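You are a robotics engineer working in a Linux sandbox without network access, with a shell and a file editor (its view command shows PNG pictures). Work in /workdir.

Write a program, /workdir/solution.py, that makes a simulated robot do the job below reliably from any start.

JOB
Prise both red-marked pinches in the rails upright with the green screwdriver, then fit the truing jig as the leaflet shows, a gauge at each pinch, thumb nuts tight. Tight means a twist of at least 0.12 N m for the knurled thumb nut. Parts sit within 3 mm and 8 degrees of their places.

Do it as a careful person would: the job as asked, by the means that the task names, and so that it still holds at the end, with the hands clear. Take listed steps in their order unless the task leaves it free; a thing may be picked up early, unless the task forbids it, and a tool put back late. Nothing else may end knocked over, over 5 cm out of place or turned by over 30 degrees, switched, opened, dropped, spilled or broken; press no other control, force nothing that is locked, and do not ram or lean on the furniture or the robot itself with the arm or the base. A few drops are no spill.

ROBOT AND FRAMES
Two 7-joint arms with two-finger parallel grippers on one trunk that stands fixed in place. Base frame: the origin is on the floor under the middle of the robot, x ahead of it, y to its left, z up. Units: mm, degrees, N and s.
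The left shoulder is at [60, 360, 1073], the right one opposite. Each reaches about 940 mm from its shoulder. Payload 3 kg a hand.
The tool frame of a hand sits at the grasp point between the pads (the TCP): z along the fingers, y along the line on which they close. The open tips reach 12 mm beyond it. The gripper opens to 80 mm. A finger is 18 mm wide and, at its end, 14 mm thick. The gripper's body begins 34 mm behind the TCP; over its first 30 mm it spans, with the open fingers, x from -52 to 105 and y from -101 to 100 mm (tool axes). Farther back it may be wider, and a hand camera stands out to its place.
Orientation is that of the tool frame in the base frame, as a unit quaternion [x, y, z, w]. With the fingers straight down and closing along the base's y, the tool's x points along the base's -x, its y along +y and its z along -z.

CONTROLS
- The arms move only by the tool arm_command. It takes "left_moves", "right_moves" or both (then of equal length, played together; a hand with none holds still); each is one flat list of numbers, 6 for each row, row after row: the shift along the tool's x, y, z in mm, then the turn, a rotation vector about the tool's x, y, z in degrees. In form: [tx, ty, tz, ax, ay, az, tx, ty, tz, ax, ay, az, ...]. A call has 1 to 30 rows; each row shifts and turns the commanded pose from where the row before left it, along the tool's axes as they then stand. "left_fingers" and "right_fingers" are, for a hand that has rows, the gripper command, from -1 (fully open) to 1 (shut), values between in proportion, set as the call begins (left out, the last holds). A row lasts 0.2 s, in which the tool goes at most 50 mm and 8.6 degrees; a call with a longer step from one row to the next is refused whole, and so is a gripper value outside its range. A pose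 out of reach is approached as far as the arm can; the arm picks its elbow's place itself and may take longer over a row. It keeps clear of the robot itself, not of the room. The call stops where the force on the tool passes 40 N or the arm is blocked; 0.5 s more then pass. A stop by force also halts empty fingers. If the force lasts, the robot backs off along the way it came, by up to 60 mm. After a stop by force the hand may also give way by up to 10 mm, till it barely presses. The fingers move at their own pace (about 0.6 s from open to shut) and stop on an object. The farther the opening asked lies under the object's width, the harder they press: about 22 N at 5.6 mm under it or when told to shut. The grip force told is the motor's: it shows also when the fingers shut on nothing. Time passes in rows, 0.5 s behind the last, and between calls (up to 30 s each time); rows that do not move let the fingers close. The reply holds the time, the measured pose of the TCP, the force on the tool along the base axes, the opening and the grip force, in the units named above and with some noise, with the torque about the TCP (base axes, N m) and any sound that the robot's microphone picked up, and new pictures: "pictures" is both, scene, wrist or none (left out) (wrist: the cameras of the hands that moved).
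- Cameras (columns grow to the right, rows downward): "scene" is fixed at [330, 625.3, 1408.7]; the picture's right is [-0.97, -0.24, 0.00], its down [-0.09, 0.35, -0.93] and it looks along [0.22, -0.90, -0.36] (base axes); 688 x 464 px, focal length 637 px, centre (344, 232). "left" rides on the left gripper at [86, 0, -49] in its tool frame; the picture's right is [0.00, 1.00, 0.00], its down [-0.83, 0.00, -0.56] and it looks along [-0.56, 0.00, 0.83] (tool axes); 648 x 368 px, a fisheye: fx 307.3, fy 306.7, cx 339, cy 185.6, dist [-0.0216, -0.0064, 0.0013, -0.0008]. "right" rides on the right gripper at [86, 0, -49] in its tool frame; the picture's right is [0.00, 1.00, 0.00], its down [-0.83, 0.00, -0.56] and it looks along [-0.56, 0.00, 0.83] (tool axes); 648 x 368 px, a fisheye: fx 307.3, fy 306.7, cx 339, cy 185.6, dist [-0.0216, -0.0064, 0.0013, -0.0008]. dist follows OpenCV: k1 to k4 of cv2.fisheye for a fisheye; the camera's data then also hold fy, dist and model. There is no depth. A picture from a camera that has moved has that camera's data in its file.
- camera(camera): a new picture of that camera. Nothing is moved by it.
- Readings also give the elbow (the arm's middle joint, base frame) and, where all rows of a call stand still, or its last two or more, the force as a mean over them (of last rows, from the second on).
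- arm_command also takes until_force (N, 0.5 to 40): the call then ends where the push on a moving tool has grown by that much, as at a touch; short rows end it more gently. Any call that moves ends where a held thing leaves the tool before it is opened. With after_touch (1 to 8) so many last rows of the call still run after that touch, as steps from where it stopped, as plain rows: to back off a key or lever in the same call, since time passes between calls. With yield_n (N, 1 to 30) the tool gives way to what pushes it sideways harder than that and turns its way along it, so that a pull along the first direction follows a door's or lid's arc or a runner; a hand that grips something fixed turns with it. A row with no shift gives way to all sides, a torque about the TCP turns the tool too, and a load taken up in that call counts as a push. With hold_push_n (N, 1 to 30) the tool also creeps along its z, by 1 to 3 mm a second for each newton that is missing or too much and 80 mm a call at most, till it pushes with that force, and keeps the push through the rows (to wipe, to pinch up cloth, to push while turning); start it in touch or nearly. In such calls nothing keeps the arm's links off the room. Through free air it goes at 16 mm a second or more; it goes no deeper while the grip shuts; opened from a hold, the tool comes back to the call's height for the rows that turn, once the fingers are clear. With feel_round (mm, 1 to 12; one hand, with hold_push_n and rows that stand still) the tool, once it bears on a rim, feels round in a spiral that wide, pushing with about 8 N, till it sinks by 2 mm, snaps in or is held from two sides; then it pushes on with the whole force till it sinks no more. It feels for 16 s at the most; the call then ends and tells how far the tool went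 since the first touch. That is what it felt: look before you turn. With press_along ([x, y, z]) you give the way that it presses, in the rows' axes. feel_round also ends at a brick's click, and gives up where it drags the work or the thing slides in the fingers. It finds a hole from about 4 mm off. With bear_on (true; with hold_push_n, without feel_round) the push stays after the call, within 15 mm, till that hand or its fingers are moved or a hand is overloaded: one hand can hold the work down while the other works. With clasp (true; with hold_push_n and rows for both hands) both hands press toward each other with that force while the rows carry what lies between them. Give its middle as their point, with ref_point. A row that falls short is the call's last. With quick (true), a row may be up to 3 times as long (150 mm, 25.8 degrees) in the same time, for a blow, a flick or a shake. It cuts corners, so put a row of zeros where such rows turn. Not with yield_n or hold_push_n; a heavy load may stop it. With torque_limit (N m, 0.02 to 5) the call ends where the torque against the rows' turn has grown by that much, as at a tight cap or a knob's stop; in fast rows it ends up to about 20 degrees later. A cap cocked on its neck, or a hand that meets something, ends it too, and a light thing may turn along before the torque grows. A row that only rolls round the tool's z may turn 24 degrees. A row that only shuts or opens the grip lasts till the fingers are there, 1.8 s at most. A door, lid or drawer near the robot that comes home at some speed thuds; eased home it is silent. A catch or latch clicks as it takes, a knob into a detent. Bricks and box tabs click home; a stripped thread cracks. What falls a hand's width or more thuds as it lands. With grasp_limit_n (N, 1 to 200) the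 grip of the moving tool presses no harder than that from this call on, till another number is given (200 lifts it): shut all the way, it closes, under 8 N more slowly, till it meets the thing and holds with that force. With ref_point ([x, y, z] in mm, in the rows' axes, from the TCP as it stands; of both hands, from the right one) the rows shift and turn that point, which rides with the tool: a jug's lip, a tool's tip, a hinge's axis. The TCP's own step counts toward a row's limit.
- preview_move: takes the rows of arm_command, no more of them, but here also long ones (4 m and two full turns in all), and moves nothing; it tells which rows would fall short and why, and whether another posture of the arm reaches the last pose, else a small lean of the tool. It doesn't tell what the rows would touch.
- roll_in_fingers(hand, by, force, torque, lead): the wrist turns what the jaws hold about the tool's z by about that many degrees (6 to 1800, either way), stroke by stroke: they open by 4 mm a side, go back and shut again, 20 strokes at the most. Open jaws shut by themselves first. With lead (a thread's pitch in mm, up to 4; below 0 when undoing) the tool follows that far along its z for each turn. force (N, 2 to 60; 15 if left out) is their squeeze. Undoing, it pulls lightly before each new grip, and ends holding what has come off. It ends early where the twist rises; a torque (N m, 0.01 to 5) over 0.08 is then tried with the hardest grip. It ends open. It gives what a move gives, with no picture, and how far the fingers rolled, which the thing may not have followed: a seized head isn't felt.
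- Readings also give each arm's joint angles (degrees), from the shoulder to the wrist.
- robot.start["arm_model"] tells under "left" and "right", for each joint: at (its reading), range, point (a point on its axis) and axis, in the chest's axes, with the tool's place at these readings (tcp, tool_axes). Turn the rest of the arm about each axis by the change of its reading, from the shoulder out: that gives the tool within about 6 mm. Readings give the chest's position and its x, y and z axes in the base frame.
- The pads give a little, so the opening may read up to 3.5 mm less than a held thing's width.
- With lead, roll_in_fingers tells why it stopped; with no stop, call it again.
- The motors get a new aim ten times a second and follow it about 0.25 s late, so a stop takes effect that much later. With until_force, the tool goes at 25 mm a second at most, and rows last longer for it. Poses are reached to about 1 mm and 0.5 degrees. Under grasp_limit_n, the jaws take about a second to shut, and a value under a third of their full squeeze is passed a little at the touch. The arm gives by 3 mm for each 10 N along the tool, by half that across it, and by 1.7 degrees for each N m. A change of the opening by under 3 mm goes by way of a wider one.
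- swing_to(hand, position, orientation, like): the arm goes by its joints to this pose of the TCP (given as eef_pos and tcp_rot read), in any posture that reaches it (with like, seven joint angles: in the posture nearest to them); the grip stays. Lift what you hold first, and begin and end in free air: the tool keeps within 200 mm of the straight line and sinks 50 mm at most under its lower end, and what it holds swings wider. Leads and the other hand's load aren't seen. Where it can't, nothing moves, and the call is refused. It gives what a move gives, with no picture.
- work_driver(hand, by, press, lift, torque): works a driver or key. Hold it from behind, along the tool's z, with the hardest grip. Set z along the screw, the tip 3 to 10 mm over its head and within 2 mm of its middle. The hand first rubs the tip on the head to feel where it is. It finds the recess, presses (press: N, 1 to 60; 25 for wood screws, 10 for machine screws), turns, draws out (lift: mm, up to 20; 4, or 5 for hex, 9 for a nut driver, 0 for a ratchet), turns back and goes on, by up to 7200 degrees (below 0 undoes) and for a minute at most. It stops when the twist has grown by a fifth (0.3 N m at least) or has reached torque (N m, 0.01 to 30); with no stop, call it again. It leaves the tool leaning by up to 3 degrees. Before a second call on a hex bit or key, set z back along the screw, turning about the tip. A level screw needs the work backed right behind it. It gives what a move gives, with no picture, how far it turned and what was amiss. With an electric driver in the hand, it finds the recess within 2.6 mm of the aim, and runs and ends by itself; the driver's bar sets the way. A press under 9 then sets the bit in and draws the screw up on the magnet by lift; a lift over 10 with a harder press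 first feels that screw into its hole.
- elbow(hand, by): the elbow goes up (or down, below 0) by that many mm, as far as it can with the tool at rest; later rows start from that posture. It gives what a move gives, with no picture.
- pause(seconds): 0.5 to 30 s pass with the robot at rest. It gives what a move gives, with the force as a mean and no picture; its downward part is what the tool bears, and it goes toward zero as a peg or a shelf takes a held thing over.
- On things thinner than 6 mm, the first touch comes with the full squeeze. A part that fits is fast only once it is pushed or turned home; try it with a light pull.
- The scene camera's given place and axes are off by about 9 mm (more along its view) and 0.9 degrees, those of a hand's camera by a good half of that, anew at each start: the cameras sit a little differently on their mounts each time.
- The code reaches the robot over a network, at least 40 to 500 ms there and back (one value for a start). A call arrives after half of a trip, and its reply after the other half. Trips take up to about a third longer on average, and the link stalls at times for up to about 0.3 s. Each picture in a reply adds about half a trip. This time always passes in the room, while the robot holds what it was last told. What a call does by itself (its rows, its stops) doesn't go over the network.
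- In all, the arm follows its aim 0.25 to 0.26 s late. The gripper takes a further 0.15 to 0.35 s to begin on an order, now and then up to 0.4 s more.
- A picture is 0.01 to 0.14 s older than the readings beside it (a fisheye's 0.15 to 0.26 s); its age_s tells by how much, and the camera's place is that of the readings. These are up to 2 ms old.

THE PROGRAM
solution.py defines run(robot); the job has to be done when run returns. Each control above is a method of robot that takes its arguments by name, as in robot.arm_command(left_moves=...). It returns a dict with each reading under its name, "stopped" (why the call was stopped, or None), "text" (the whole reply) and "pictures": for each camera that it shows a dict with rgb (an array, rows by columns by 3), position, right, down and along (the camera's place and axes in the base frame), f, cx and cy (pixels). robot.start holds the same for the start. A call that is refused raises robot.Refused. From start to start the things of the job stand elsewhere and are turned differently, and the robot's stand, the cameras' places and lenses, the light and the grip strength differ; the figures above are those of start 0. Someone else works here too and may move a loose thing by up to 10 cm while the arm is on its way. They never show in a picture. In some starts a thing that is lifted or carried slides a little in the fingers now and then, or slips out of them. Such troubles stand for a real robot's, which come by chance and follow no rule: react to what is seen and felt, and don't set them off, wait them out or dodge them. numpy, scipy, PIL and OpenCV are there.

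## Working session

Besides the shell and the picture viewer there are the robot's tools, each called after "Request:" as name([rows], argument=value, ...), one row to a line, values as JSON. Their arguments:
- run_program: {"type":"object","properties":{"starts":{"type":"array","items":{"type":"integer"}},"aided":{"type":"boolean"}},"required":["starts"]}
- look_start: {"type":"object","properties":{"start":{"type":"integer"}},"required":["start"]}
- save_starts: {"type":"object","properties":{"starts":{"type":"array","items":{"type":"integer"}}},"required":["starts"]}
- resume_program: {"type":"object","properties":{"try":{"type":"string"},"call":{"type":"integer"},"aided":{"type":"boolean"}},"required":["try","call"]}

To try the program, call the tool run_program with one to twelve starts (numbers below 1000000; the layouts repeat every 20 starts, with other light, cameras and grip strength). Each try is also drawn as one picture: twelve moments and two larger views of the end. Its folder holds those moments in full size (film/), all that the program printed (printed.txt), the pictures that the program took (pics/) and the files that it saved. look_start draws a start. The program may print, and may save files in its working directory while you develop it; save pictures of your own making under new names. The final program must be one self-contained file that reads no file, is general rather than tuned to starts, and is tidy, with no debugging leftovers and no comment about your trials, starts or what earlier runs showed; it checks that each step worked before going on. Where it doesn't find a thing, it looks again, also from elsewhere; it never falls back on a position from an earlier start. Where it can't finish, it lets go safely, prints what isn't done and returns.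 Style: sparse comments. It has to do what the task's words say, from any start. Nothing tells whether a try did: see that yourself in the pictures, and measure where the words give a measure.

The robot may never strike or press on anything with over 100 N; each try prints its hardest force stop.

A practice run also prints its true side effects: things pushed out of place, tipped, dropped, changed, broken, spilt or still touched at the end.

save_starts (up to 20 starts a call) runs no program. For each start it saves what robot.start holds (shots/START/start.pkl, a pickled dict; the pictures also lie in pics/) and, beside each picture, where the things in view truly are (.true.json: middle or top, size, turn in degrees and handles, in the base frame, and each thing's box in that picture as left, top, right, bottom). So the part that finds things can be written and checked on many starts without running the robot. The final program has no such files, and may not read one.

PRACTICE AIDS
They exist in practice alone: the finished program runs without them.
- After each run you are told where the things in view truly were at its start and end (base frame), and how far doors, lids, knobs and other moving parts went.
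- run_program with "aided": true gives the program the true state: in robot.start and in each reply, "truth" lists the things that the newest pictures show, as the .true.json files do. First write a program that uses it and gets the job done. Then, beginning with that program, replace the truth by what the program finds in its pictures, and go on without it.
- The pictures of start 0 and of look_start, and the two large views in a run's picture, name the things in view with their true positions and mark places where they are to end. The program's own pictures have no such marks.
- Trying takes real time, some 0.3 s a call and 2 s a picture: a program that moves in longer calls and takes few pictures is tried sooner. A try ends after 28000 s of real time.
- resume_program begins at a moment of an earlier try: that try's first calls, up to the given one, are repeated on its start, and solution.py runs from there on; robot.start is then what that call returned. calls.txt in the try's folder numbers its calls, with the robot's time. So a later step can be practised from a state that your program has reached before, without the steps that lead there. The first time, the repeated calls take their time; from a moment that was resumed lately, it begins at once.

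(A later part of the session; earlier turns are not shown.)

```bash
cd /workdir; cat src/g_things.py src/h_site.py
```

```text
# ---------------------------------------------------------------- the things of the job
# The plate's frame has its origin on top of the plate, midway between the studs, and y along the rails.

MAT, WALL = -12.0, -580.0
RAIL_TOP = 17.5
STUD_TOP = 47.0
STUDS = np.array([[-23.0, 0, 0], [23.0, 0, 0]])
PINCH = 85.0
PITCH, TIGHT = 1.25, 0.2
BOARD = np.array([85.0, 68.0, 19.0])
TRAY = np.array([222.0, 332.0, 10.5])
POST = np.array([19.0, 19.0, 108.0])
DRIVER_LENGTH, SHAFT_LENGTH, HANDLE_MIDDLE = 205.0, 100.0, 155.0


def halo(shape, colour, half, z, gap, step):
    """Samples round a rectangle where its colour should have ended."""
    P = box_points([-half[0] - gap, -half[1] - gap, z], [half[0] + gap, half[1] + gap, z], step)
    shape.face(colour, P[(np.abs(P[:, :2]) > half[:2]).any(1)], Z, -1)


def plate_shape():
    shape = Shape()
    shape.box([-45, -140, MAT], [45, 140, 0], 25, 'blue', -Z, 300)
    shape.faces.clear()
    shape.face('blue', grid([-37, 37], steps(-130, 130, 20), [0]), Z)
    halo(shape, 'blue', np.array([45, 140]), MAT, 14, 30)
    return shape


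def board_shape():
    shape = Shape()
    shape.box(BOARD * [-1, -1, 0], BOARD, 12, 'wood', -Z, 25)
    halo(shape, 'wood', BOARD, BOARD[2], 20, 30)
    return shape


def tray_shape():
    shape = Shape()
    for k, s in itertools.product((0, 1), (-1, 1)):
        out, along = np.eye(3)[k] * s, np.eye(3)[1 - k]
        P = out * TRAY[k] + np.outer(steps(-TRAY[1 - k], TRAY[1 - k], 15), along)
        shape.line(P, along, -out, -out)
        shape.line(P + 8 * out + TRAY[2] * Z, along, Z, Z)
        shape.face('green', P + 4 * out + TRAY[2] * Z, Z)
    return shape


def leaflet_sheet(up, across):
    u = grid(up, across)
    return np.c_[u[:, 0] * 193 / 328, u[:, 1], u[:, 0] * 265 / 328]


def leaflet_shape():
    """The sheet on its easel; the origin is the middle of its foot."""
    shape, rise = Shape(), leaflet_sheet([1.0], [0.0])[0]
    front = np.cross(rise, Y)
    shape.line(leaflet_sheet([2.0], steps(-205, 205, 15)), Y, Z, Z)
    shape.line(leaflet_sheet(steps(10, 150, 15), [-210, 210]), rise, front, front)
    shape.face('white', leaflet_sheet([6.0], steps(-200, 200, 20)), front)
    shape.face('white', leaflet_sheet(steps(10, 130, 20), [-205, 205]), front)
    shape.face('white', leaflet_sheet([0.0], steps(-200, 200, 20)) - 12 * X, Z, -1)
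    shape.face('white', leaflet_sheet(steps(0, 40, 8), [-225, 225]), Z, -1)
    return shape


def stand_shape():
    """The stand with the screwdriver in it; the origin is on the mat."""
    shape = Shape()
    shape.box(POST * [-1, -1, 0] + 6 * Z, POST, 10, 'wood', -Z)
    shape.line(np.vstack([grid([30], steps(-25, 25, 10), [6]), grid([-30], steps(-25, 25, 10), [6])]), Y, Z, Z)
    shape.line(np.vstack([grid(steps(-25, 25, 10), [30], [6]), grid(steps(-25, 25, 10), [-30], [6])]), X, Z, Z)
    out = spokes(8) @ turn(Z, 22.5)
    for z in steps(148, 198, 8):
        shape.line(out * 15 + Z * z, Z, out @ turn(Z, 22.5), out @ turn(Z, -22.5), True)
    for z in (118, 138, 163, 188, 203):
        shape.face('green', spokes(8) * 10 + Z * z, spokes(8))
    return shape


def handle_shape():
    """The screwdriver's outline, however it is rolled; the origin is the middle of its handle."""
    shape, out = Shape('green'), spokes(16)
    for z in steps(12, 202, 7):
        radius = np.interp(z, [99, 100, 107, 120, 140, 195, 205], [3.5, 9, 12.5, 10.5, 14.5, 14.5, 10])
        shape.line(out * radius + Z * (z - HANDLE_MIDDLE), Z, out @ turn(Z, 11.25), out @ turn(Z, -11.25), True)
    shape.circle(10, DRIVER_LENGTH - HANDLE_MIDDLE, 1, 16, outer=True)
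    for z in steps(105, 201, 12):
        shape.face('green', spokes(8) * 9 + Z * (z - HANDLE_MIDDLE), spokes(8))
    return shape


class Kind:
    """A kind of part. Its frame lies in the middle of what the fingers grip, with z up when it is fitted."""

    def __init__(self, name, count, half, colour, least, hole=0.0, bevel=0.0):
        self.name, self.count, self.half, self.least = name, count, np.array(half, float), least
        self.round, self.boxes = half[0] == half[1], np.array([[-self.half, self.half]])
        self.shape = Shape(colour if colour in ('brass', 'red') else None, colour == 'black')
        x, y, z = half
        if self.round:
            self.shape.drum(x, -z, z, 24, colour, bevel)
            for up in (-1, 1):
                self.shape.circle(hole, z * up, up, 16)
            self.cloud = drum_points(x, -z, z)
        else:
            self.cloud = box_points(-self.half, self.half, 2.5)
        self.body = self.cloud

    def paint_ends(self, colour, radius):
        for up in (-1, 1):
            self.shape.face(colour, spokes(12) * radius + Z * up * self.half[2], Z * up)


def make_kinds():
    spacer = Kind('spacer', 4, (10, 10, 4), 'black', 0.28, 6.0, 0.25)
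    spacer.paint_ends('black', 8.1)

    nut = Kind('thumb nut', 2, (11, 11, 7.5), 'brass', 0.05, 4.5, 0.6)
    nut.paint_ends('brass', 7.7)

    roller = Kind('roller', 2, (17.5, 17.5, 5.5), 'steel', 0.3, 6.0)
    roller.paint_ends('red', 11.8)
    roller.paint_ends('red', 12.2)
    for radius, up in itertools.product((9.0, 14.0), (-1, 1)):
        roller.shape.circle(radius, 5.5 * up, up, 20)

    gauge = Kind('gauge', 2, (20, 8, 7), 'brass', 0.17)
    gauge.shape.box([-19.7, -7.7, -6.3], [19.7, 7.7, 7.1], 4, 'brass')
    tongue = Shape()
    tongue.box([-19.7, -2.8, -19.7], [19.7, 2.8, -7], 4, 'brass', Z)
    for rows in (tongue.lines[:, 6:9], tongue.lines[:, 9:12], tongue.faces['brass'][:, 3:6]):
        rows[:, 2] -= 0.8 * np.abs(rows[:, 1])
    gauge.shape.lines = np.vstack([gauge.shape.lines, tongue.lines])
    gauge.shape.face('brass', tongue.faces['brass'][:, :3], tongue.faces['brass'][:, 3:6])
    gauge.boxes = np.vstack([gauge.boxes, [([-20, -3, -20], [20, 3, -7])]])
    gauge.cloud = np.vstack([box_points(*box, 2.5) for box in gauge.boxes])

    bridge = Kind('bridge', 1, (36, 12, 4.5), 'red', 0.4)
    for up, side in itertools.product((-1, 1), (-1, 1)):
        bridge.shape.line(grid(steps(-27, 27, 4), [12 * side], [4.5 * up]), X, Z * up, Y * side)
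        bridge.shape.line(grid([36 * side], [-3, 0, 3], [4.5 * up]), Y, Z * up, X * side)
        bridge.shape.circle(4.4, 4.5 * up, up, 12, (23 * side, 0))
        bridge.shape.face('red', grid([-32, -14, -5, 5, 14, 32], [6 * side], [4.5 * up]), Z * up)
        bridge.shape.face('red', grid(up * np.array([6, 18]), [12 * side], [0]), Y * side)
    return spacer, roller, nut, gauge, bridge


def make_driver():
    """The screwdriver's frame lies at its tip, with z up the shaft and x across the blade."""
    driver = Kind('screwdriver', 1, (15, 15, DRIVER_LENGTH / 2), 'green', 0.25)
    driver.boxes = np.array([([-4, -4, 0], [4, 4, SHAFT_LENGTH]), ([-14, -14, SHAFT_LENGTH], [14, 14, DRIVER_LENGTH])])
    driver.cloud = np.vstack([box_points(*box, 3) for box in driver.boxes])
    driver.shape, out = Shape(), spokes(24)
    for z in steps(32, SHAFT_LENGTH - 5, 5):
        driver.shape.line(out * 3.5 + Z * z, Z, out @ turn(Z, 7.5), out @ turn(Z, -7.5), True)
    for x, y in grid([-1, 1], [-1, 1]):
        z = steps(1, 25, 2)
        edge = np.c_[np.full(len(z), 4 * x), y * (0.4 + z / 9), z]
        driver.shape.line(edge, unit(edge[1] - edge[0]), X * x, Y * y, True)
    driver.shape.line(grid([-2.5, 0, 2.5], [0], [0]), X, Y, -Y)
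    return driver


KINDS = SPACER, ROLLER, NUT, GAUGE, BRIDGE = make_kinds()
DRIVER, HANDLE = make_driver(), handle_shape()


class Part:
    def __init__(self, kind, pose, score=0.0):
        self.kind, self.pose, self.score = kind, pose, score
        self.fitted = self.threaded = False
        self.steady = self.misses = self.width = 0

    @property
    def margin(self):
        return self.score - self.kind.least

    def points(self):
        return self.pose(self.kind.cloud)


# ---------------------------------------------------------------- the work place

def plate_points():
    boxes = [([-45, -140, MAT], [45, 140, 0]), ([-10, -132, 0], [10, 132, 3]), ([-5, -132, 0], [5, 132, RAIL_TOP]),
             ([-18.5, PINCH - 21, 0], [-6, PINCH + 21, 17]), ([6, -PINCH - 21, 0], [18.5, 21 - PINCH, 17])]
    stud = np.vstack([drum_points(5.7, 0, 27), drum_points(4, 27, STUD_TOP)])
    screws = [drum_points(4, 0, 1) + p for p in grid([-33, 33], [-128, 128], [0])]
    return np.vstack([box_points(*b, 2.5) for b in boxes] + [stud + p for p in STUDS] + screws)


def board_points():
    pegs = [(5, -63, y) for y in (-49, -16.3, 16.3, 49)] + [(r, x, y) for r, x in ((5, -20.5), (3, 22)) for y in (-35, 35)]
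    return np.vstack([box_points(BOARD * [-1, -1, 0], BOARD, 2.5)] +
                     [drum_points(r, 0, 6) + [x, y, BOARD[2]] for r, x, y in pegs])


def tray_points():
    x, y, z = TRAY
    return np.vstack([box_points(*b, 3) * [s, s, 1] for s in (-1, 1)
                      for b in (([x, -y, 0], [x + 8, y, z]), ([-x, y, 0], [x, y + 8, z]))])


def leaflet_points():
    sheet = leaflet_sheet(steps(0, 328, 6), steps(-211, 211, 6))
    back = [grid(steps(0, 200, 6), steps(-211, 211, 6), [6]), grid([200], steps(-211, 211, 8), steps(0, 260, 8))]
    return np.vstack([sheet] + back)


def stand_points():
    return np.vstack([box_points([-30, -30, 0], [30, 30, 6], 2.5), box_points(POST * [-1, -1, 0], POST, 3)])


CLOUDS = {'plate': plate_points(), 'board': board_points(), 'tray': tray_points(),
          'leaflet': leaflet_points(), 'stand': stand_points(), 'driver': DRIVER.cloud}
SHAPES = {'plate': plate_shape(), 'board': board_shape(), 'tray': tray_shape(),
          'leaflet': leaflet_shape(), 'stand': stand_shape()}
STOWED = Pose([0, 0, 8])


class Site:
    """What is known of the bench: the poses of its fixed things, and the parts."""

    def __init__(self):
        self.fixed, self.parts, self.suspects = {}, [], []

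    @property
    def plate(self):
        return self.fixed['plate']

    @property
    def floor(self):
        return self.plate.p[2] + MAT

    def points(self, without=None):
        clouds = [pose(CLOUDS[name]) for name, pose in self.fixed.items()]
        return np.vstack(clouds + [part.points() for part in self.parts if part is not without])

    def level(self, points):
        """The height of the flat support under the points."""
        on = lambda name, half: (np.abs(self.fixed[name].local(points)[..., :2]) < half).all(-1)
        return self.floor - MAT * on('plate', [45, 140]) + BOARD[2] * on('board', BOARD[:2])

    def worth(self, shot, points):
        """The worth of a view, unless the plate, the board or the stand hides the points or comes close to it."""
        worth = shot.worth(points)
        for name, half in (('plate', [45, 140, 8]), ('board', BOARD + 8 * Z), ('stand', POST)):
            a, b = self.fixed[name].local(points), self.fixed[name].local(shot.eye.p)
            t = (np.outer([-1, 1], half)[:, None] - a) / (b - a + 1e-9)
            enters, leaves = t.min(0).max(1), t.max(0).min(1)
            worth[(0 < enters) & (enters < leaves)] *= 0.1
        return worth

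    def misfit(self, part):
        """How far the part's body would reach into its support, or hover over everything."""
        inner = part.pose(part.kind.body * (1 - 2 / part.kind.half))
        others = Space(self.points(part), 0, 0).within(part.pose.p - 50, part.pose.p + 50).points
        gap = min((part.points()[:, 2] - self.level(part.points())).min(), cKDTree(others).query(part.points())[0].min())
        return max(0, (self.level(inner) - inner[:, 2]).max(), gap - 2)

    def spots(self, step, inset=8):
        """Places all over the supports, where a part might lie."""
        x, y = TRAY[:2] - inset
        P = self.fixed['tray'](grid(steps(-x, x, step), steps(-y, y, step), [0]))
        behind = self.fixed['leaflet'].local(P)
        P = P[(behind[:, 0] < 0) | (np.abs(behind[:, 1]) > 210)]
        P[:, 2] = self.level(P)
        return P


# ---------------------------------------------------------------- finding the parts

def best_views(site, shots, point, count, size=15):
    worths = np.array([site.worth(shot, point[None])[0] * shot.shows(point + size * spokes(4)).all() for shot in shots])
    return [shots[i] for i in np.argsort(-worths)[:count] if worths[i] > 0]


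def votes(site, shots, places, measure):
    """The mean of measure(shot, places) over the shots, each by its worth."""
    total, weight = np.zeros(len(places)), np.full(len(places), 0.2)
    for shot in shots:
        worth = site.worth(shot, places)
        seen = worth > 0.1
        if seen.any():
            total[seen] += worth[seen] * measure(shot, places[seen])
            weight[seen] += worth[seen]
    return total / weight


def peaks(places, values, least, apart, count):
    order = np.argsort(-values)[:(values > least).sum()]
    while len(order) and count:
        yield places[order[0]]
        order, count = order[np.linalg.norm(places[order, :2] - places[order[0], :2], axis=1) > apart], count - 1


def colour_votes(site, shots, places, colour):
    patch = 6 * np.vstack([spokes(6), [0, 0, 0]])
    share = lambda shot, P: sample(shot.colour(colour), shot.project(P[:, None] + patch)).mean(1) / 255
    return votes(site, shots, places, share)


def ring_votes(site, shots, places, turns):
    probe = Shape(curved=True)
    for radius, up, count in ((10, 1, 12), (6, 1, 8), (10, -1, 12), (6, -1, 8)):
        probe.circle(radius, 4 * up, up, count)
        probe.face('black', spokes(2) * 8 + 4 * up * Z, Z * up)
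    return np.max([votes(site, shots, places, lambda shot, P: probe.score(P, np.tile(R, (len(P), 1, 1)), [shot], 1))
                   for R in turns], 0)


def blob_middle(places, values, start, radius):
    for _ in range(5):
        near = np.linalg.norm(places[:, :2] - start[:2], axis=1) < radius
        start = np.average(places[near], 0, values[near] ** 2 + 1e-9)
    return start


def tilts(angle, count, sweep=360):
    return [turn(Z, a) @ turn(X, angle) for a in np.arange(count) * sweep / count]


def leans(angle):
    return [turn(axis, angle) for axis in spokes(8)]


def rests(kind, on_board):
    """The ways in which a part can lie on a flat support: its turns, and the height of its middle."""
    if kind.round:
        return [(tilts(0, 1), kind.half[2]), (tilts(90, 12, 180), kind.half[0])]
    if kind is BRIDGE:
        return [(tilts(0, 18, 180), kind.half[2]), (tilts(90, 18, 180), kind.half[1])]
    upright = tilts(0, 18, 180)
    return [(upright, 20), (tilts(90, 30), 8), (tilts(180, 18, 180), 7)] + ([(upright, 7)] if on_board else [])


def fit_part(site, kind, near, shots, reach=6):
    """The part of this kind that best explains what the shots show near the point."""
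    places = near + grid(steps(-reach, reach, 3), steps(-reach, reach, 3), [0])
    places[:, 2] = site.level(places)

    def best(places, turns, spread, tries):
        score, pose = kind.shape.search(places, np.array(turns), shots, spread, tries)
        return Part(kind, pose, score - 0.04 * min(8, site.misfit(Part(kind, pose))))

    resting = max((best(places + Z * height, turns, [1.5, 1.5, 0, 0, 0, 5], 2)
                   for turns, height in rests(kind, places[:, 2].max() > site.plate.p[2] + 1)), key=lambda part: part.margin)
    turns = tilts(20, 6) + tilts(40, 10) + tilts(65, 12) if kind.round else [R @ resting.pose.R for R in leans(25)]
    leaning = best(np.vstack([places + Z * (kind.half[2] + z) for z in (3, 8, 13, 18)]), [resting.pose.R] + turns, [1.5, 1.5, 2, 6, 6, 5], 3)
    return leaning if leaning.margin > resting.margin + (0.05 if kind.round else 0.12) else resting


def clash(a, b):
    near = b.pose.local(a.pose(a.kind.cloud * 0.6))
    return box_distance(near, -0.7 * b.kind.half, 0.7 * b.kind.half).min() < 0


def find_parts(site, shots, wanted, spots, on_edge=False):
    """Adds the parts that the shots show over the spots, as far as their kinds are wanted and not complete."""
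    short = lambda kind: kind in wanted and sum(part.kind is kind for part in site.parts) < kind.count

    def follow_up(places, values, least, kinds, sure=0.02):
        for peak in peaks(places, values, least, 12, 25):
            if any(np.linalg.norm((part.points() - peak)[:, :2], axis=1).min() < 7 for part in site.parts):
                continue
            for kind in kinds:
                middle = peak if kind is SPACER else blob_middle(places, values, peak, kind.half[0] + 4)
                views = best_views(site, shots, middle, 3, kind.half[0])
                part = short(kind) and len(views) > 1 and fit_part(site, kind, middle, views)
                if part and part.margin > -0.15 and not any(clash(part, other) for other in site.parts):
                    (site.parts if part.margin > sure else site.suspects).append(part)
                    if part.margin > sure:
                        break

    places = np.vstack([spots[::2] + 9 * Z, spots[::2] + 22 * Z])
    for colour, least, kinds in (('red', 0.3, (BRIDGE, ROLLER)), ('brass', 0.5, (GAUGE, NUT))):
        if any(map(short, kinds)):
            follow_up(places, colour_votes(site, shots, places, colour), least, kinds)
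    if short(SPACER):
        follow_up(spots + 4 * Z, ring_votes(site, shots, spots + 4 * Z, tilts(0, 1)), 0.18, [SPACER])
    if short(SPACER) and on_edge:
        follow_up(spots + 10 * Z, ring_votes(site, shots, spots + 10 * Z, tilts(90, 6, 180)), 0.22, [SPACER], 0.15)
```

```bash
cd /workdir; cat src/i_bench.py src/j_grasp.py
```

```text
# ---------------------------------------------------------------- getting about and looking

# For the left arm: the point on the plate to aim at, the hand's yaw, pitch and roll, and the distance.
CALIBRATION_VIEWS = [(30, 80, 30, -10, 0, 200), (-60, 120, 0, 10, -25, 260), (-60, -80, -60, -10, -25, 230),
                     (-60, 0, -150, -20, 0, 200), (-30, 120, -150, 45, 0, 230), (-60, -120, -200, 34, 25, 230)]


def view_turn(ray, yaw):
    """The hand's turn at this yaw that has the camera look against the ray, if there is one."""
    forward, aside, up = ray @ turn(Z, yaw)
    pitch = 26 + math.degrees(math.atan2(forward, up))
    return hand_turn(yaw, min(pitch, 40)) if abs(aside) < 0.55 and -55 < pitch < 57 else None


class Bench(Site):
    def __init__(self, robot):
        super().__init__()
        self.arms = self.left, self.right = Arm(robot, 'left'), Arm(robot, 'right')
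        self.surveyed, self.last_seen = False, {}
        self.dismissed, self.failed, self.used_spots = [], [], []

    def forget(self, part):
        self.parts.remove(part)
        if part.margin > 0.02:
            self.last_seen[part.kind] = part.pose.p

    def failures(self, tool):
        """How often the hand has failed at about this pose."""
        return sum(np.linalg.norm(tool([20 * X, 20 * Y]) - past([20 * X, 20 * Y])) < 8 for past in self.failed)

    def visits(self, spots):
        """How often a part has lately been laid down near the spots."""
        return sum(np.linalg.norm((spots - used)[..., :2], axis=-1) < 20 for used in self.used_spots[-3:])

    def other(self, arm):
        return self.right if arm is self.left else self.left

    def space(self, arm=None, without=None):
        """The obstacles, with the hand that isn't the given arm's. Till the survey is over, all stay well above."""
        points = [self.points(without)] + ([self.other(arm).points()] if arm else [])
        return Space(np.vstack(points), self.floor + (0 if self.surveyed else 45), self.plate.p[1] + WALL)

    def routes(self, arm, goal):
        """Clear ways to the goal: straight up, across, perhaps nearer to the robot, and straight down."""
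        space, ends = self.space(arm), (arm.tool, goal)
        lowest, farthest = min(end.p[2] for end in ends), max(end.p[0] for end in ends)
        for rise, pull in sorted(grid([0, 30, 60, 100, 150, 210, 280, 340], [0, 90, 180]), key=sum):
            raised = [end.shifted(Z * max(0, lowest + rise - end.p[2])) for end in ends]
            stops = [raised[0], *[end.shifted(X * min(0, farthest - pull - end.p[0])) for end in raised], raised[1]]
            path = [pose for a, b in zip(stops, stops[1:]) for pose in arm.between(a, b, 20, 8)]
            if all(arm.strain(pose) < 1.15 and arm.gap(space, pose, 14) >= 14 for pose in path[::-1]):
                stops = [b for a, b in zip([ends[0]] + stops, stops + [goal]) if not np.allclose(a([X, Y]), b([X, Y]))]
                if arm.manages(space, arm.through(stops)):
                    yield stops

    def go(self, arm, goal):
        arm.raise_elbow()
        for stops in itertools.islice(self.routes(arm, goal), 5):
            if not stops or arm.reaches(stops):
                stopped = stops and arm.follow(stops, still=3, step=30 if arm.load else 45)
                return not stopped and np.linalg.norm(arm.tool.p - goal.p) < 12
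        note('no route', arm.side, goal.p - self.plate.p, arm.split(goal)[0][3:], round(arm.strain(goal), 2))
        return False

    def park(self, arm):
        if np.linalg.norm(arm.tool.p - arm.rest.p) > 20 and not self.go(arm, arm.rest):
            arm.follow([arm.tool.shifted(Z * max(0, arm.rest.p[2] - arm.tool.p[2])), arm.rest], step=20)

    def use(self, arm):
        self.park(self.other(arm))
        return arm

    def nearer_arm(self, point):
        return self.left if point[1] > 60 else self.right

    def look(self, arm, point, taken=(), slants=(28,), distances=(150, 200), without=None):
        """A picture of the point, from another side than those taken, or None."""
        space, blockers, now = self.space(arm), self.space(arm, without), arm.split(arm.tool)[0][6]
        options = []
        for rank, slant in enumerate(slants):
            for ray in [turn(Z, a) @ turn(Y, slant) @ Z for a in range(0, 360, 30 if slant else 360)]:
                cost = rank + 6 * (1 - blockers.line_gap(point + 20 * ray, point + distances[0] * ray, 14) / 14)
                cost += sum(6 * ramp(unit(shot.eye.p - point) @ ray, 0.65, 0.95) for shot in taken)
                for yaw, distance in grid(now + np.arange(-180, 180, 30), distances):
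                    R = view_turn(ray, yaw)
                    if R is not None:
                        tool = Pose(point + distance * ray - R @ LENS, R)
                        options.append((cost + distance / 50 + arm.effort(tool), tool))
        tools = (tool for _, tool in sorted(options, key=lambda option: option[0]))
        free = (tool for tool in tools if arm.strain(tool) < 0.95 and arm.gap(space, tool, 15, 80) >= 15)
        for tool in itertools.islice(free, 6):
            if self.go(arm, tool):
                return arm.shoot()

    def looks(self, arm, point, count, taken=(), **how):
        shots = list(taken)
        for _ in range(count):
            shots += filter(None, [self.look(arm, point, shots, **how)])
        return shots

    def overview(self):
        """Finds the plate, the leaflet and the stand roughly, from high above."""
        for x, y, pitch in ((370, 0, 15), (400, 120, 0), (300, -120, 25)):
            shots = []
            for arm, side in ((self.right, -260), (self.left, 130)):
                self.other(arm).follow([self.other(arm).rest] if arm is self.left or y else [self.left.tool])
                arm.follow([Pose([arm.shoulder[0] + x, side + y, arm.rest.p[2]], hand_turn(0, pitch))], still=3)
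                shots.append(arm.shoot())
            places = grid(steps(300, 750, 15), steps(-300, 250, 15), arm.rest.p[2] - steps(250, 410, 40))
            scores = [self.locate('plate', places, yaw_turns(steps(-30, 30, 15)), shots, 15)]
            on_mat = lambda xs, ys: self.plate(grid(xs, ys, [MAT]))
            turns = self.plate.R @ yaw_turns(steps(-20, 20, 5))
            scores.append(self.locate('leaflet', on_mat(steps(50, 230, 8), steps(-150, 150, 12)), turns, shots))
            scores.append(self.locate('stand', on_mat(steps(-140, 300, 8), steps(-350, 320, 8)), turns[4:5], shots))
            note('overview', np.round(scores, 2), self.plate.p)
            if min(scores) > -0.15:
                self.fixed['driver'] = self.fixed['stand'] @ STOWED
                return shots
        raise Trouble('the plate, the leaflet and the screwdriver were not all found')

    def locate(self, name, places, turns, shots, height_doubt=0):
        score, self.fixed[name] = SHAPES[name].search(places, turns, shots, [6, 6, height_doubt, 0, 0, 4])
        return score

    def relocate(self, name, shots, doubt):
        pose = Pose([*self.fixed[name].p[:2], self.floor], self.fixed[name].R)
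        score, self.fixed[name] = SHAPES[name].refine(pose, shots, [doubt, doubt, 0, 0, 0, doubt / 3])
        return score

    def calibrate(self, arm, shots):
        """Adds views of the plate to the shots, and fits the plate and the cameras to them."""
        for attempt in range(3):
            for x, y, yaw, pitch, roll, distance in CALIBRATION_VIEWS:
                R = turn(Z, (yaw + 15 * attempt) * arm.sign) @ turn(X, roll * arm.sign) @ hand_turn(0, pitch)
                tool = Pose(self.plate([x, y * arm.sign, 0]) - R @ (GAZE * distance + LENS), R)
                if arm.gap(self.space(arm), tool, 20) >= 20 and self.go(arm, tool):
                    shots.append(arm.shoot())
            stripes, good = calibrate([shot for shot in shots if shot.arm is arm or shot.arm.mount.any()], self.plate)
            note('calibrate', arm.side, good, stripes.p, heading(stripes.R[:, 0]), arm.mount)
            if good:
                self.fixed['plate'] = stripes.shifted(-0.8 * Z)
                return balance_colours(arm, shots, self.plate)
        raise Trouble('the %s camera could not be calibrated on the plate' % arm.side)

    def sweep(self, arms, spots, **how):
        """Pictures from above of all the spots that are nearer to one of these arms."""
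        shots = []
        for arm in arms:
            left = [spot for spot in spots if self.nearer_arm(spot) is arm]
            while left:
                spot = left.pop(np.argmin(np.linalg.norm(np.array(left) - arm.tool.p, axis=1)))
                shots += self.looks(self.use(arm), spot, 1, **{'slants': (0, 20), 'distances': (210, 260), **how})
        return shots

    def survey(self):
        """Finds the fixed things exactly, and the parts."""
        shots = self.overview()
        self.calibrate(self.left, shots)
        on_mat = lambda xs, ys: self.plate(grid(xs, ys, [MAT]))
        self.locate('tray', on_mat(steps(0, 160, 5), steps(-100, 60, 5)), self.plate.R[None], shots[1:])
        self.locate('board', on_mat(steps(-80, 220, 10), steps(-300, 250, 10)),
                    self.plate.R @ yaw_turns(steps(-20, 20, 10)), shots[:2])
        views = self.looks(self.left, self.fixed['stand'](110 * Z), 3, slants=(40,), distances=(230, 280))
        scores = [self.relocate('stand', views, 5), self.relocate('leaflet', shots[1:], 5)]
        self.fixed['driver'] = self.fixed['stand'] @ STOWED
        shots += self.sweep([self.left], self.spots(125, 40))
        self.calibrate(self.use(self.right), shots)
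        shots += self.sweep([self.right], self.spots(125, 40))
        scores += [self.relocate('stand', views, 1), self.relocate('leaflet', shots, 2), self.relocate('tray', shots, 3),
                   self.relocate('board', best_views(self, shots, self.fixed['board'](BOARD[2] * Z), 5, 70), 5)]
        self.fixed['driver'], self.surveyed = self.fixed['stand'] @ STOWED, True
        note('fixed', np.round(scores, 2), {n: (self.plate.local(p.p), round(heading(p.R[:, 0]), 1)) for n, p in self.fixed.items()})
        find_parts(self, shots, KINDS, self.spots(2.2))
        report(self, shots)

    def inspect(self, arm, part):
        """Looks at a part closely and renews its pose; forgets it if it isn't there."""
        plain = slope(part.pose.R[:, 2]) < 3 and part.margin > 0.1
        shots = self.looks(self.use(arm), part.pose.p, 2 if plain else 3, without=part)
        if len(shots) < 2:
            return True
        seen = fit_part(self, part.kind, part.pose.p, shots)
        score, pose = part.kind.shape.refine(part.pose, shots, [1, 1, 1, 2, 2, 2])
        if score > seen.score + 0.15:
            seen = Part(part.kind, pose, score)
        note('inspect', part.kind.name, arm.side, self.plate.local(seen.pose.p), round(slope(seen.pose.R[:, 2])), round(seen.score, 2), check(seen, shots))
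        if seen.margin < 0.04 * part.misses - 0.02 or any(clash(seen, other) for other in self.parts if other is not part):
            note('  forget', keep(shots, 'forget', part.pose))
            self.forget(part)
            return False
        part.steady = part.steady + 1 if np.linalg.norm(seen.pose.p - part.pose.p) < 3 else 0
        part.pose, part.score = seen.pose, seen.score
        return True

    def follow_suspects(self, kind):
        """Looks closely at the likeliest of the doubtful finds; tells whether one was a part."""
        suspects = sorted((part for part in self.suspects if part.kind is kind), key=lambda part: -part.margin)
        self.suspects = [part for part in self.suspects if part.kind is not kind]
        fresh = lambda part: not any(clash(part, other) for other in self.parts + self.dismissed)
        for part in itertools.islice(filter(fresh, suspects), 4):
            self.parts.append(part)
            if self.inspect(self.nearer_arm(part.pose.p), part):
                return True
            self.dismissed.append(part)
        return False

    def search(self, kind):
        """Looks for a missing part: first round where it was last seen, if it was, then everywhere."""
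        count, around = len(self.parts), self.last_seen.pop(kind, None)
        near = lambda P, limit: P if limit > 500 else P[np.linalg.norm((P - around)[:, :2], axis=1) < limit]
        if around is None and self.follow_suspects(kind):
            return
        for radius, slant in [(0, 25), (130, 0)] * (around is not None) + [(1000, 0), (1000, 25)]:
            if radius:
                shots = self.sweep(self.arms, near(self.spots(90 if radius < 200 else 110, 20), radius), slants=(slant, 20))
            else:
                shots = self.looks(self.use(self.nearer_arm(around)), around, 3, distances=(210, 260))
            find_parts(self, shots, [kind], near(self.spots(2.2), radius + 110), True)
            note('search', kind.name, radius, len(shots), [(self.plate.local(p.pose.p), round(p.score, 2)) for p in self.parts[count:] + self.suspects], keep(shots, 'search', self.plate))
            if len(self.parts) > count or self.follow_suspects(kind):
                return
        raise Trouble('a %s was not found' % kind.name)


# ---------------------------------------------------------------- planning grasps

PITCHES = np.arange(-40, 63)
Grasp = collections.namedtuple('Grasp', 'cost arm tool width opening direct')


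def up_of(kind, R):
    """The part's axis; only a gauge has an upper and a lower side."""
    return R[:, 2] if kind is GAUGE or R[2, 2] >= 0 else -R[:, 2]


def set_down_costs(kind, up):
    """For each of PITCHES, how badly a hand would lay down a part whose axis is up in the tool frame."""
    level = np.sin(np.radians(PITCHES)) * up[0] - np.cos(np.radians(PITCHES)) * up[2]
    tilt = np.degrees(np.arccos(np.clip(level if kind is GAUGE else np.abs(level), -1, 1)))
    steep = np.maximum(0, np.maximum(PITCHES - 45, -26 - PITCHES))
    if kind is DRIVER:
        return (90 - tilt) / 5 + steep / 3
    if kind is GAUGE:
        return 8 * (tilt > 4) + tilt / 30 + steep / 8 + np.abs(PITCHES) / 100
    return 8 * (tilt > 45) + tilt / 15 + steep / 3 + np.abs(PITCHES) / 100


def closings(part):
    """The lines on which the fingers can close: direction, whether it suits fitting, play across it, and cost."""
    R, x = part.pose.R, part.kind.half[0]
    if part.kind.round:
        first = unit(np.cross(Z, R[:, 2])) if slope(R[:, 2]) > 1 else Y
        lines = [(turn(R[:, 2], a) @ first, True, 5, 0) for a in range(0, 180, 15)] + [(R[:, 2], False, 5, 0)]
    else:
        lines = [(R[:, 1], True, x / 2, 0), (R[:, 0], False, 4, 3 * (x > 30)), (R[:, 2], False, x / 3, 2)]
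        lines += [(turn(Z, a) @ R[:, 0], False, 2, 5) for a in (-28, -14, 14, 28) if part.kind is GAUGE]
    return [(s * line, *rest) for line, *rest in lines for s in (1, -1) if abs(line[2]) < 0.55]


def attitudes(part):
    """The hand's turns for picking the part, each with its cost, the play and whether it can be fitted so."""
    up = up_of(part.kind, part.pose.R)
    for y, proper, play, extra in closings(part):
        z = unit(y * y[2] - Z)
        level = np.c_[np.cross(y, z), y, z]
        square = -math.degrees(math.atan2(up @ level[:, 0], -up @ z))
        for pitch in [square] * (-30 < square < 50) + [0, -10, 10, -20, 20, -28, 30, 40, 48]:
            R = level @ turn(Y, pitch)
            direct = proper and -up @ R[:, 2] > 0.9995 and slope(up) < 13
            cost = extra + slope(R[:, 2]) / 40 + (0 if direct else 4 + set_down_costs(part.kind, up @ R).min())
            yield cost, R, play, direct


def placings(kind, place):
    """The poses in which a part is right at its place, as a hand might bring it."""
    yaws = [0, 180] + [a + b for a in (0, 180) for b in (-30, -15, 15, 30)] * kind.round
    return [place @ Pose([0, 0, 0], turn(Z, yaw)) for yaw in yaws]


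def finger_places(bench, close, part, R, play, centred):
    """Where the fingers fit round the part at this turn of the hand: cost, pose, width and opening, the best first."""
    _, y, z = (part.kind.cloud @ part.pose.R.T @ R).T
    width, middle = np.ptp(y), (y.max() + y.min()) / 2
    lip = -max(z[side * y > (side * y).max() - 0.3].min() for side in (-1, 1))
    shallowest = max(11.5, 8 + lip)
    deepest = np.clip(14.2 - (part.kind.body @ part.pose.R.T @ R[:, 2]).max(), 5, 9.5)
    places = []
    for aside in (0, 0.5, -0.5, 1, -1):
        for depth, spare in itertools.product(steps(shallowest, deepest, 1.2), (6, 12)):
            tool, opening = Pose(part.pose.p - R @ [aside * play, -middle, depth], R), min(80, width + spare)
            gap = close.finger_gap(tool, finger_boxes(opening, width))
            if gap > 0.6:
                cost = 1.5 * abs(aside) + 0.5 * (depth - deepest) + 1.5 * np.clip(depth - shallowest + 2, 0, 2)
                cost += 1.5 * max(0, 4 - gap) + 1.5 * (spare < 12) + 4 * (centred and aside != 0)
                places.append((cost + 4 * bench.failures(tool), tool, width, opening))
            elif spare == 6:
                break
        if places and min(place[0] for place in places) < 0.75:
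            break
    return sorted(places, key=lambda place: place[0])


def plan_grasp(bench, part, place=None):
    """The best way to pick the part, if possible such that it can go straight to the place."""
    middle, centred = part.pose.p, part.kind is NUT
    space = bench.space(without=part)
    close = space.within(middle - 50 - part.kind.half[0], middle + 50 + part.kind.half[0])
    options, best = [], Grasp(30, *[None] * 5)
    for arm in bench.arms:
        reaches = place is not None and arm.strain(Pose(place.p + 40 * Z, hand_turn(-45 * arm.sign))) < 0.8
        for cost, R, play, direct in attitudes(part):
            tool = Pose(middle - 8 * R[:, 2], R)
            if arm.strain(tool) < 0.95:
                options.append((cost + arm.effort(tool) + 4 * (direct and not reaches), arm, R, play, direct and reaches))
    for cost, arm, R, play, direct in sorted(options, key=lambda option: option[0]):
        if cost > best.cost:
            break
        for extra, tool, width, opening in finger_places(bench, close, part, R, play, centred and direct)[:4]:
            room = cost + extra < best.cost and space.gap(tool, BODY, 12)
            total = cost + extra + (12 - room) / 5
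            if room > 3 and total < best.cost and arm.gap(space, tool.shifted(-42 * R[:, 2]), 6, opening) >= 6:
                best = Grasp(total, arm, tool, width, opening, direct and not (centred and abs(tool.local(middle)[0]) > 1))
    return best if best.arm else None


def slides(bench, part):
    """The shifts along which the part can be drawn over its support, those that end with most room first."""
    P, middle = part.points(), part.pose.p
    points = bench.space(without=part).within(middle - 250, middle + 250).points
    base = bench.level(middle)
    low = cKDTree(points[(points[:, 2] > base + 2.5) & (points[:, 2] < P[:, 2].max()), :2].tolist() + [[0, 0]])
    tall = cKDTree(points[points[:, 2] > base + 50, :2].tolist() + [[0, 0]])
    outline = cv2.convexHull(np.float32(P[:, :2]))[:, 0]
    outline = np.vstack(np.linspace(outline, np.roll(outline, 1, 0), 8))
    room = lambda shift: low.query(outline + shift[:2])[0].min()
    least, options = min(2.0, room(np.zeros(3)) - 0.3), []
    for direction in spokes(36):
        for length in range(3, 85, 3):
            shift = length * direction
            if room(shift) < least or length > 12 and room(shift) < 1.2 or bench.level(middle + shift) != base:
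                break
            if length > 15 and length % 12 == 0:
                ends = np.sort(low.query(middle[:2] + shift[:2] + spokes(12)[:, :2] * (part.kind.half[0] + 10))[0].reshape(2, 6).min(0))
                gain = min(room(shift), 25) + min(ends[-1], 15) + min(tall.query((middle + shift)[:2])[0], 130) / 8
                options.append((length / 12 - gain + 12 * bench.visits(middle + shift), shift))
    return [shift for _, shift in sorted(options, key=lambda option: option[0])]


def plan_drag(bench, part):
    """An arm, the pose of its shut fingertips on top of the part, and the shift that draws the part into the open."""
    space, P, middle = bench.space(without=part), part.points(), part.pose.p
    close, tips = space.within(middle - 150, middle + 150), finger_boxes(0)
    touches = []
    for yaw, pitch, x, y in grid(range(0, 360, 15), [0, 15, -15, 30], [0, -6, 6], [0, -6, 6, -11, 11]):
        R = hand_turn(yaw, pitch)
        tool = Pose(middle - R @ [x - 9 * np.sign(pitch), y, 12], R)
        L = tool.local(P)
        under = (np.abs(L[:, :2]) < [10, 15]).all(1)
        tool = tool.shifted(R[:, 2] * (L[under, 2].min(initial=12) - 12))
        cost = abs(pitch) / 10 + math.hypot(x, y) / 4 + 4 * bench.failures(tool)
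        touches += [(cost + arm.effort(tool), arm, tool) for arm in bench.arms if arm.strain(tool) < 0.9]
    touches = (touch for touch in sorted(touches, key=lambda touch: touch[0]) if close.gap(touch[2], tips, 2) > 1.5)
    touches = list(itertools.islice((touch for touch in touches if touch[1].gap(space, touch[2], 2, 0) > 1.5), 25))
    for shift in slides(bench, part)[:25]:
        for _, arm, tool in touches:
            if all(close.gap(tool.shifted(shift * t), tips, 2) > 1 for t in steps(1, 0, 0.15)):
                if arm.gap(space, tool.shifted(shift), 2, 0) > 1:
                    return arm, tool, shift
    return None


def free_spots(bench, kind):
    """Places for laying a part down, each with a cost that falls with the room round it."""
    spots, points = bench.spots(12, 20), bench.points()
    feet = bench.level(spots[:, None] + spokes(8) * (kind.half[0] + 4))
    spots, room = spots[np.ptp(feet, axis=1) < 1], []
    spots = spots[np.argsort(spots[:, 2])]
    for level in np.unique(spots[:, 2]):
        higher = cKDTree(points[(points[:, 2] > level + 2) & (points[:, 2] < level + 70), :2])
        room.extend(higher.query(spots[spots[:, 2] == level, :2])[0] - kind.half[0])
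    room, (x, y, _) = np.array(room), bench.plate.local(spots).T
    cost = np.maximum(0, 35 - room) / 6 + np.hypot(x + 80, y) / 100 + 2 * (spots[:, 2] > bench.floor + 1)
    cost += np.maximum(0, 130 - cKDTree(points[points[:, 2] > bench.floor + 65, :2]).query(spots[:, :2])[0]) / 15
    cost += 1.5 * bench.visits(spots)
    free = (room > 4) & ((np.abs(x) > 55) | (np.abs(y) > 100))
    return spots[free], cost[free]


def plan_set_down(bench, arm):
    """Hand poses that lay the held part down in a free place, as level as can be; the best come first."""
    kind, held = arm.load.kind, arm.load.pose
    space, costs = bench.space(arm), set_down_costs(kind, held.R[:, 2])
    pitches = list(peaks(np.c_[PITCHES, 0 * PITCHES], -costs, -99, 7, 8))
    spots, spot_costs = free_spots(bench, kind)
    options = []
    for level in np.unique(spots[:, 2]):
        on = spots[:, 2] == level
        for spot in peaks(spots[on], -spot_costs[on], -99, 30, 12):
            for (pitch, _), yaw in itertools.product(pitches, range(0, 360, 45)):
                R = hand_turn(yaw, pitch)
                tool = Pose(spot - R @ held.p - Z * (kind.cloud @ (R @ held.R)[2]).min(), R)
                cost = costs[pitch - PITCHES[0]] + spot_costs[(spots == spot).all(1)][0] + arm.effort(tool)
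                options.append((cost, tool))
    for _, tool in sorted(options, key=lambda option: option[0]):
        if arm.strain(tool) < 0.9 and space.gap(tool, BODY, 3) >= 3:
            if space.finger_gap(tool.shifted(0.7 * Z), finger_boxes(min(80, arm.opening + 14), arm.opening)) > 2.5:
                yield tool
```

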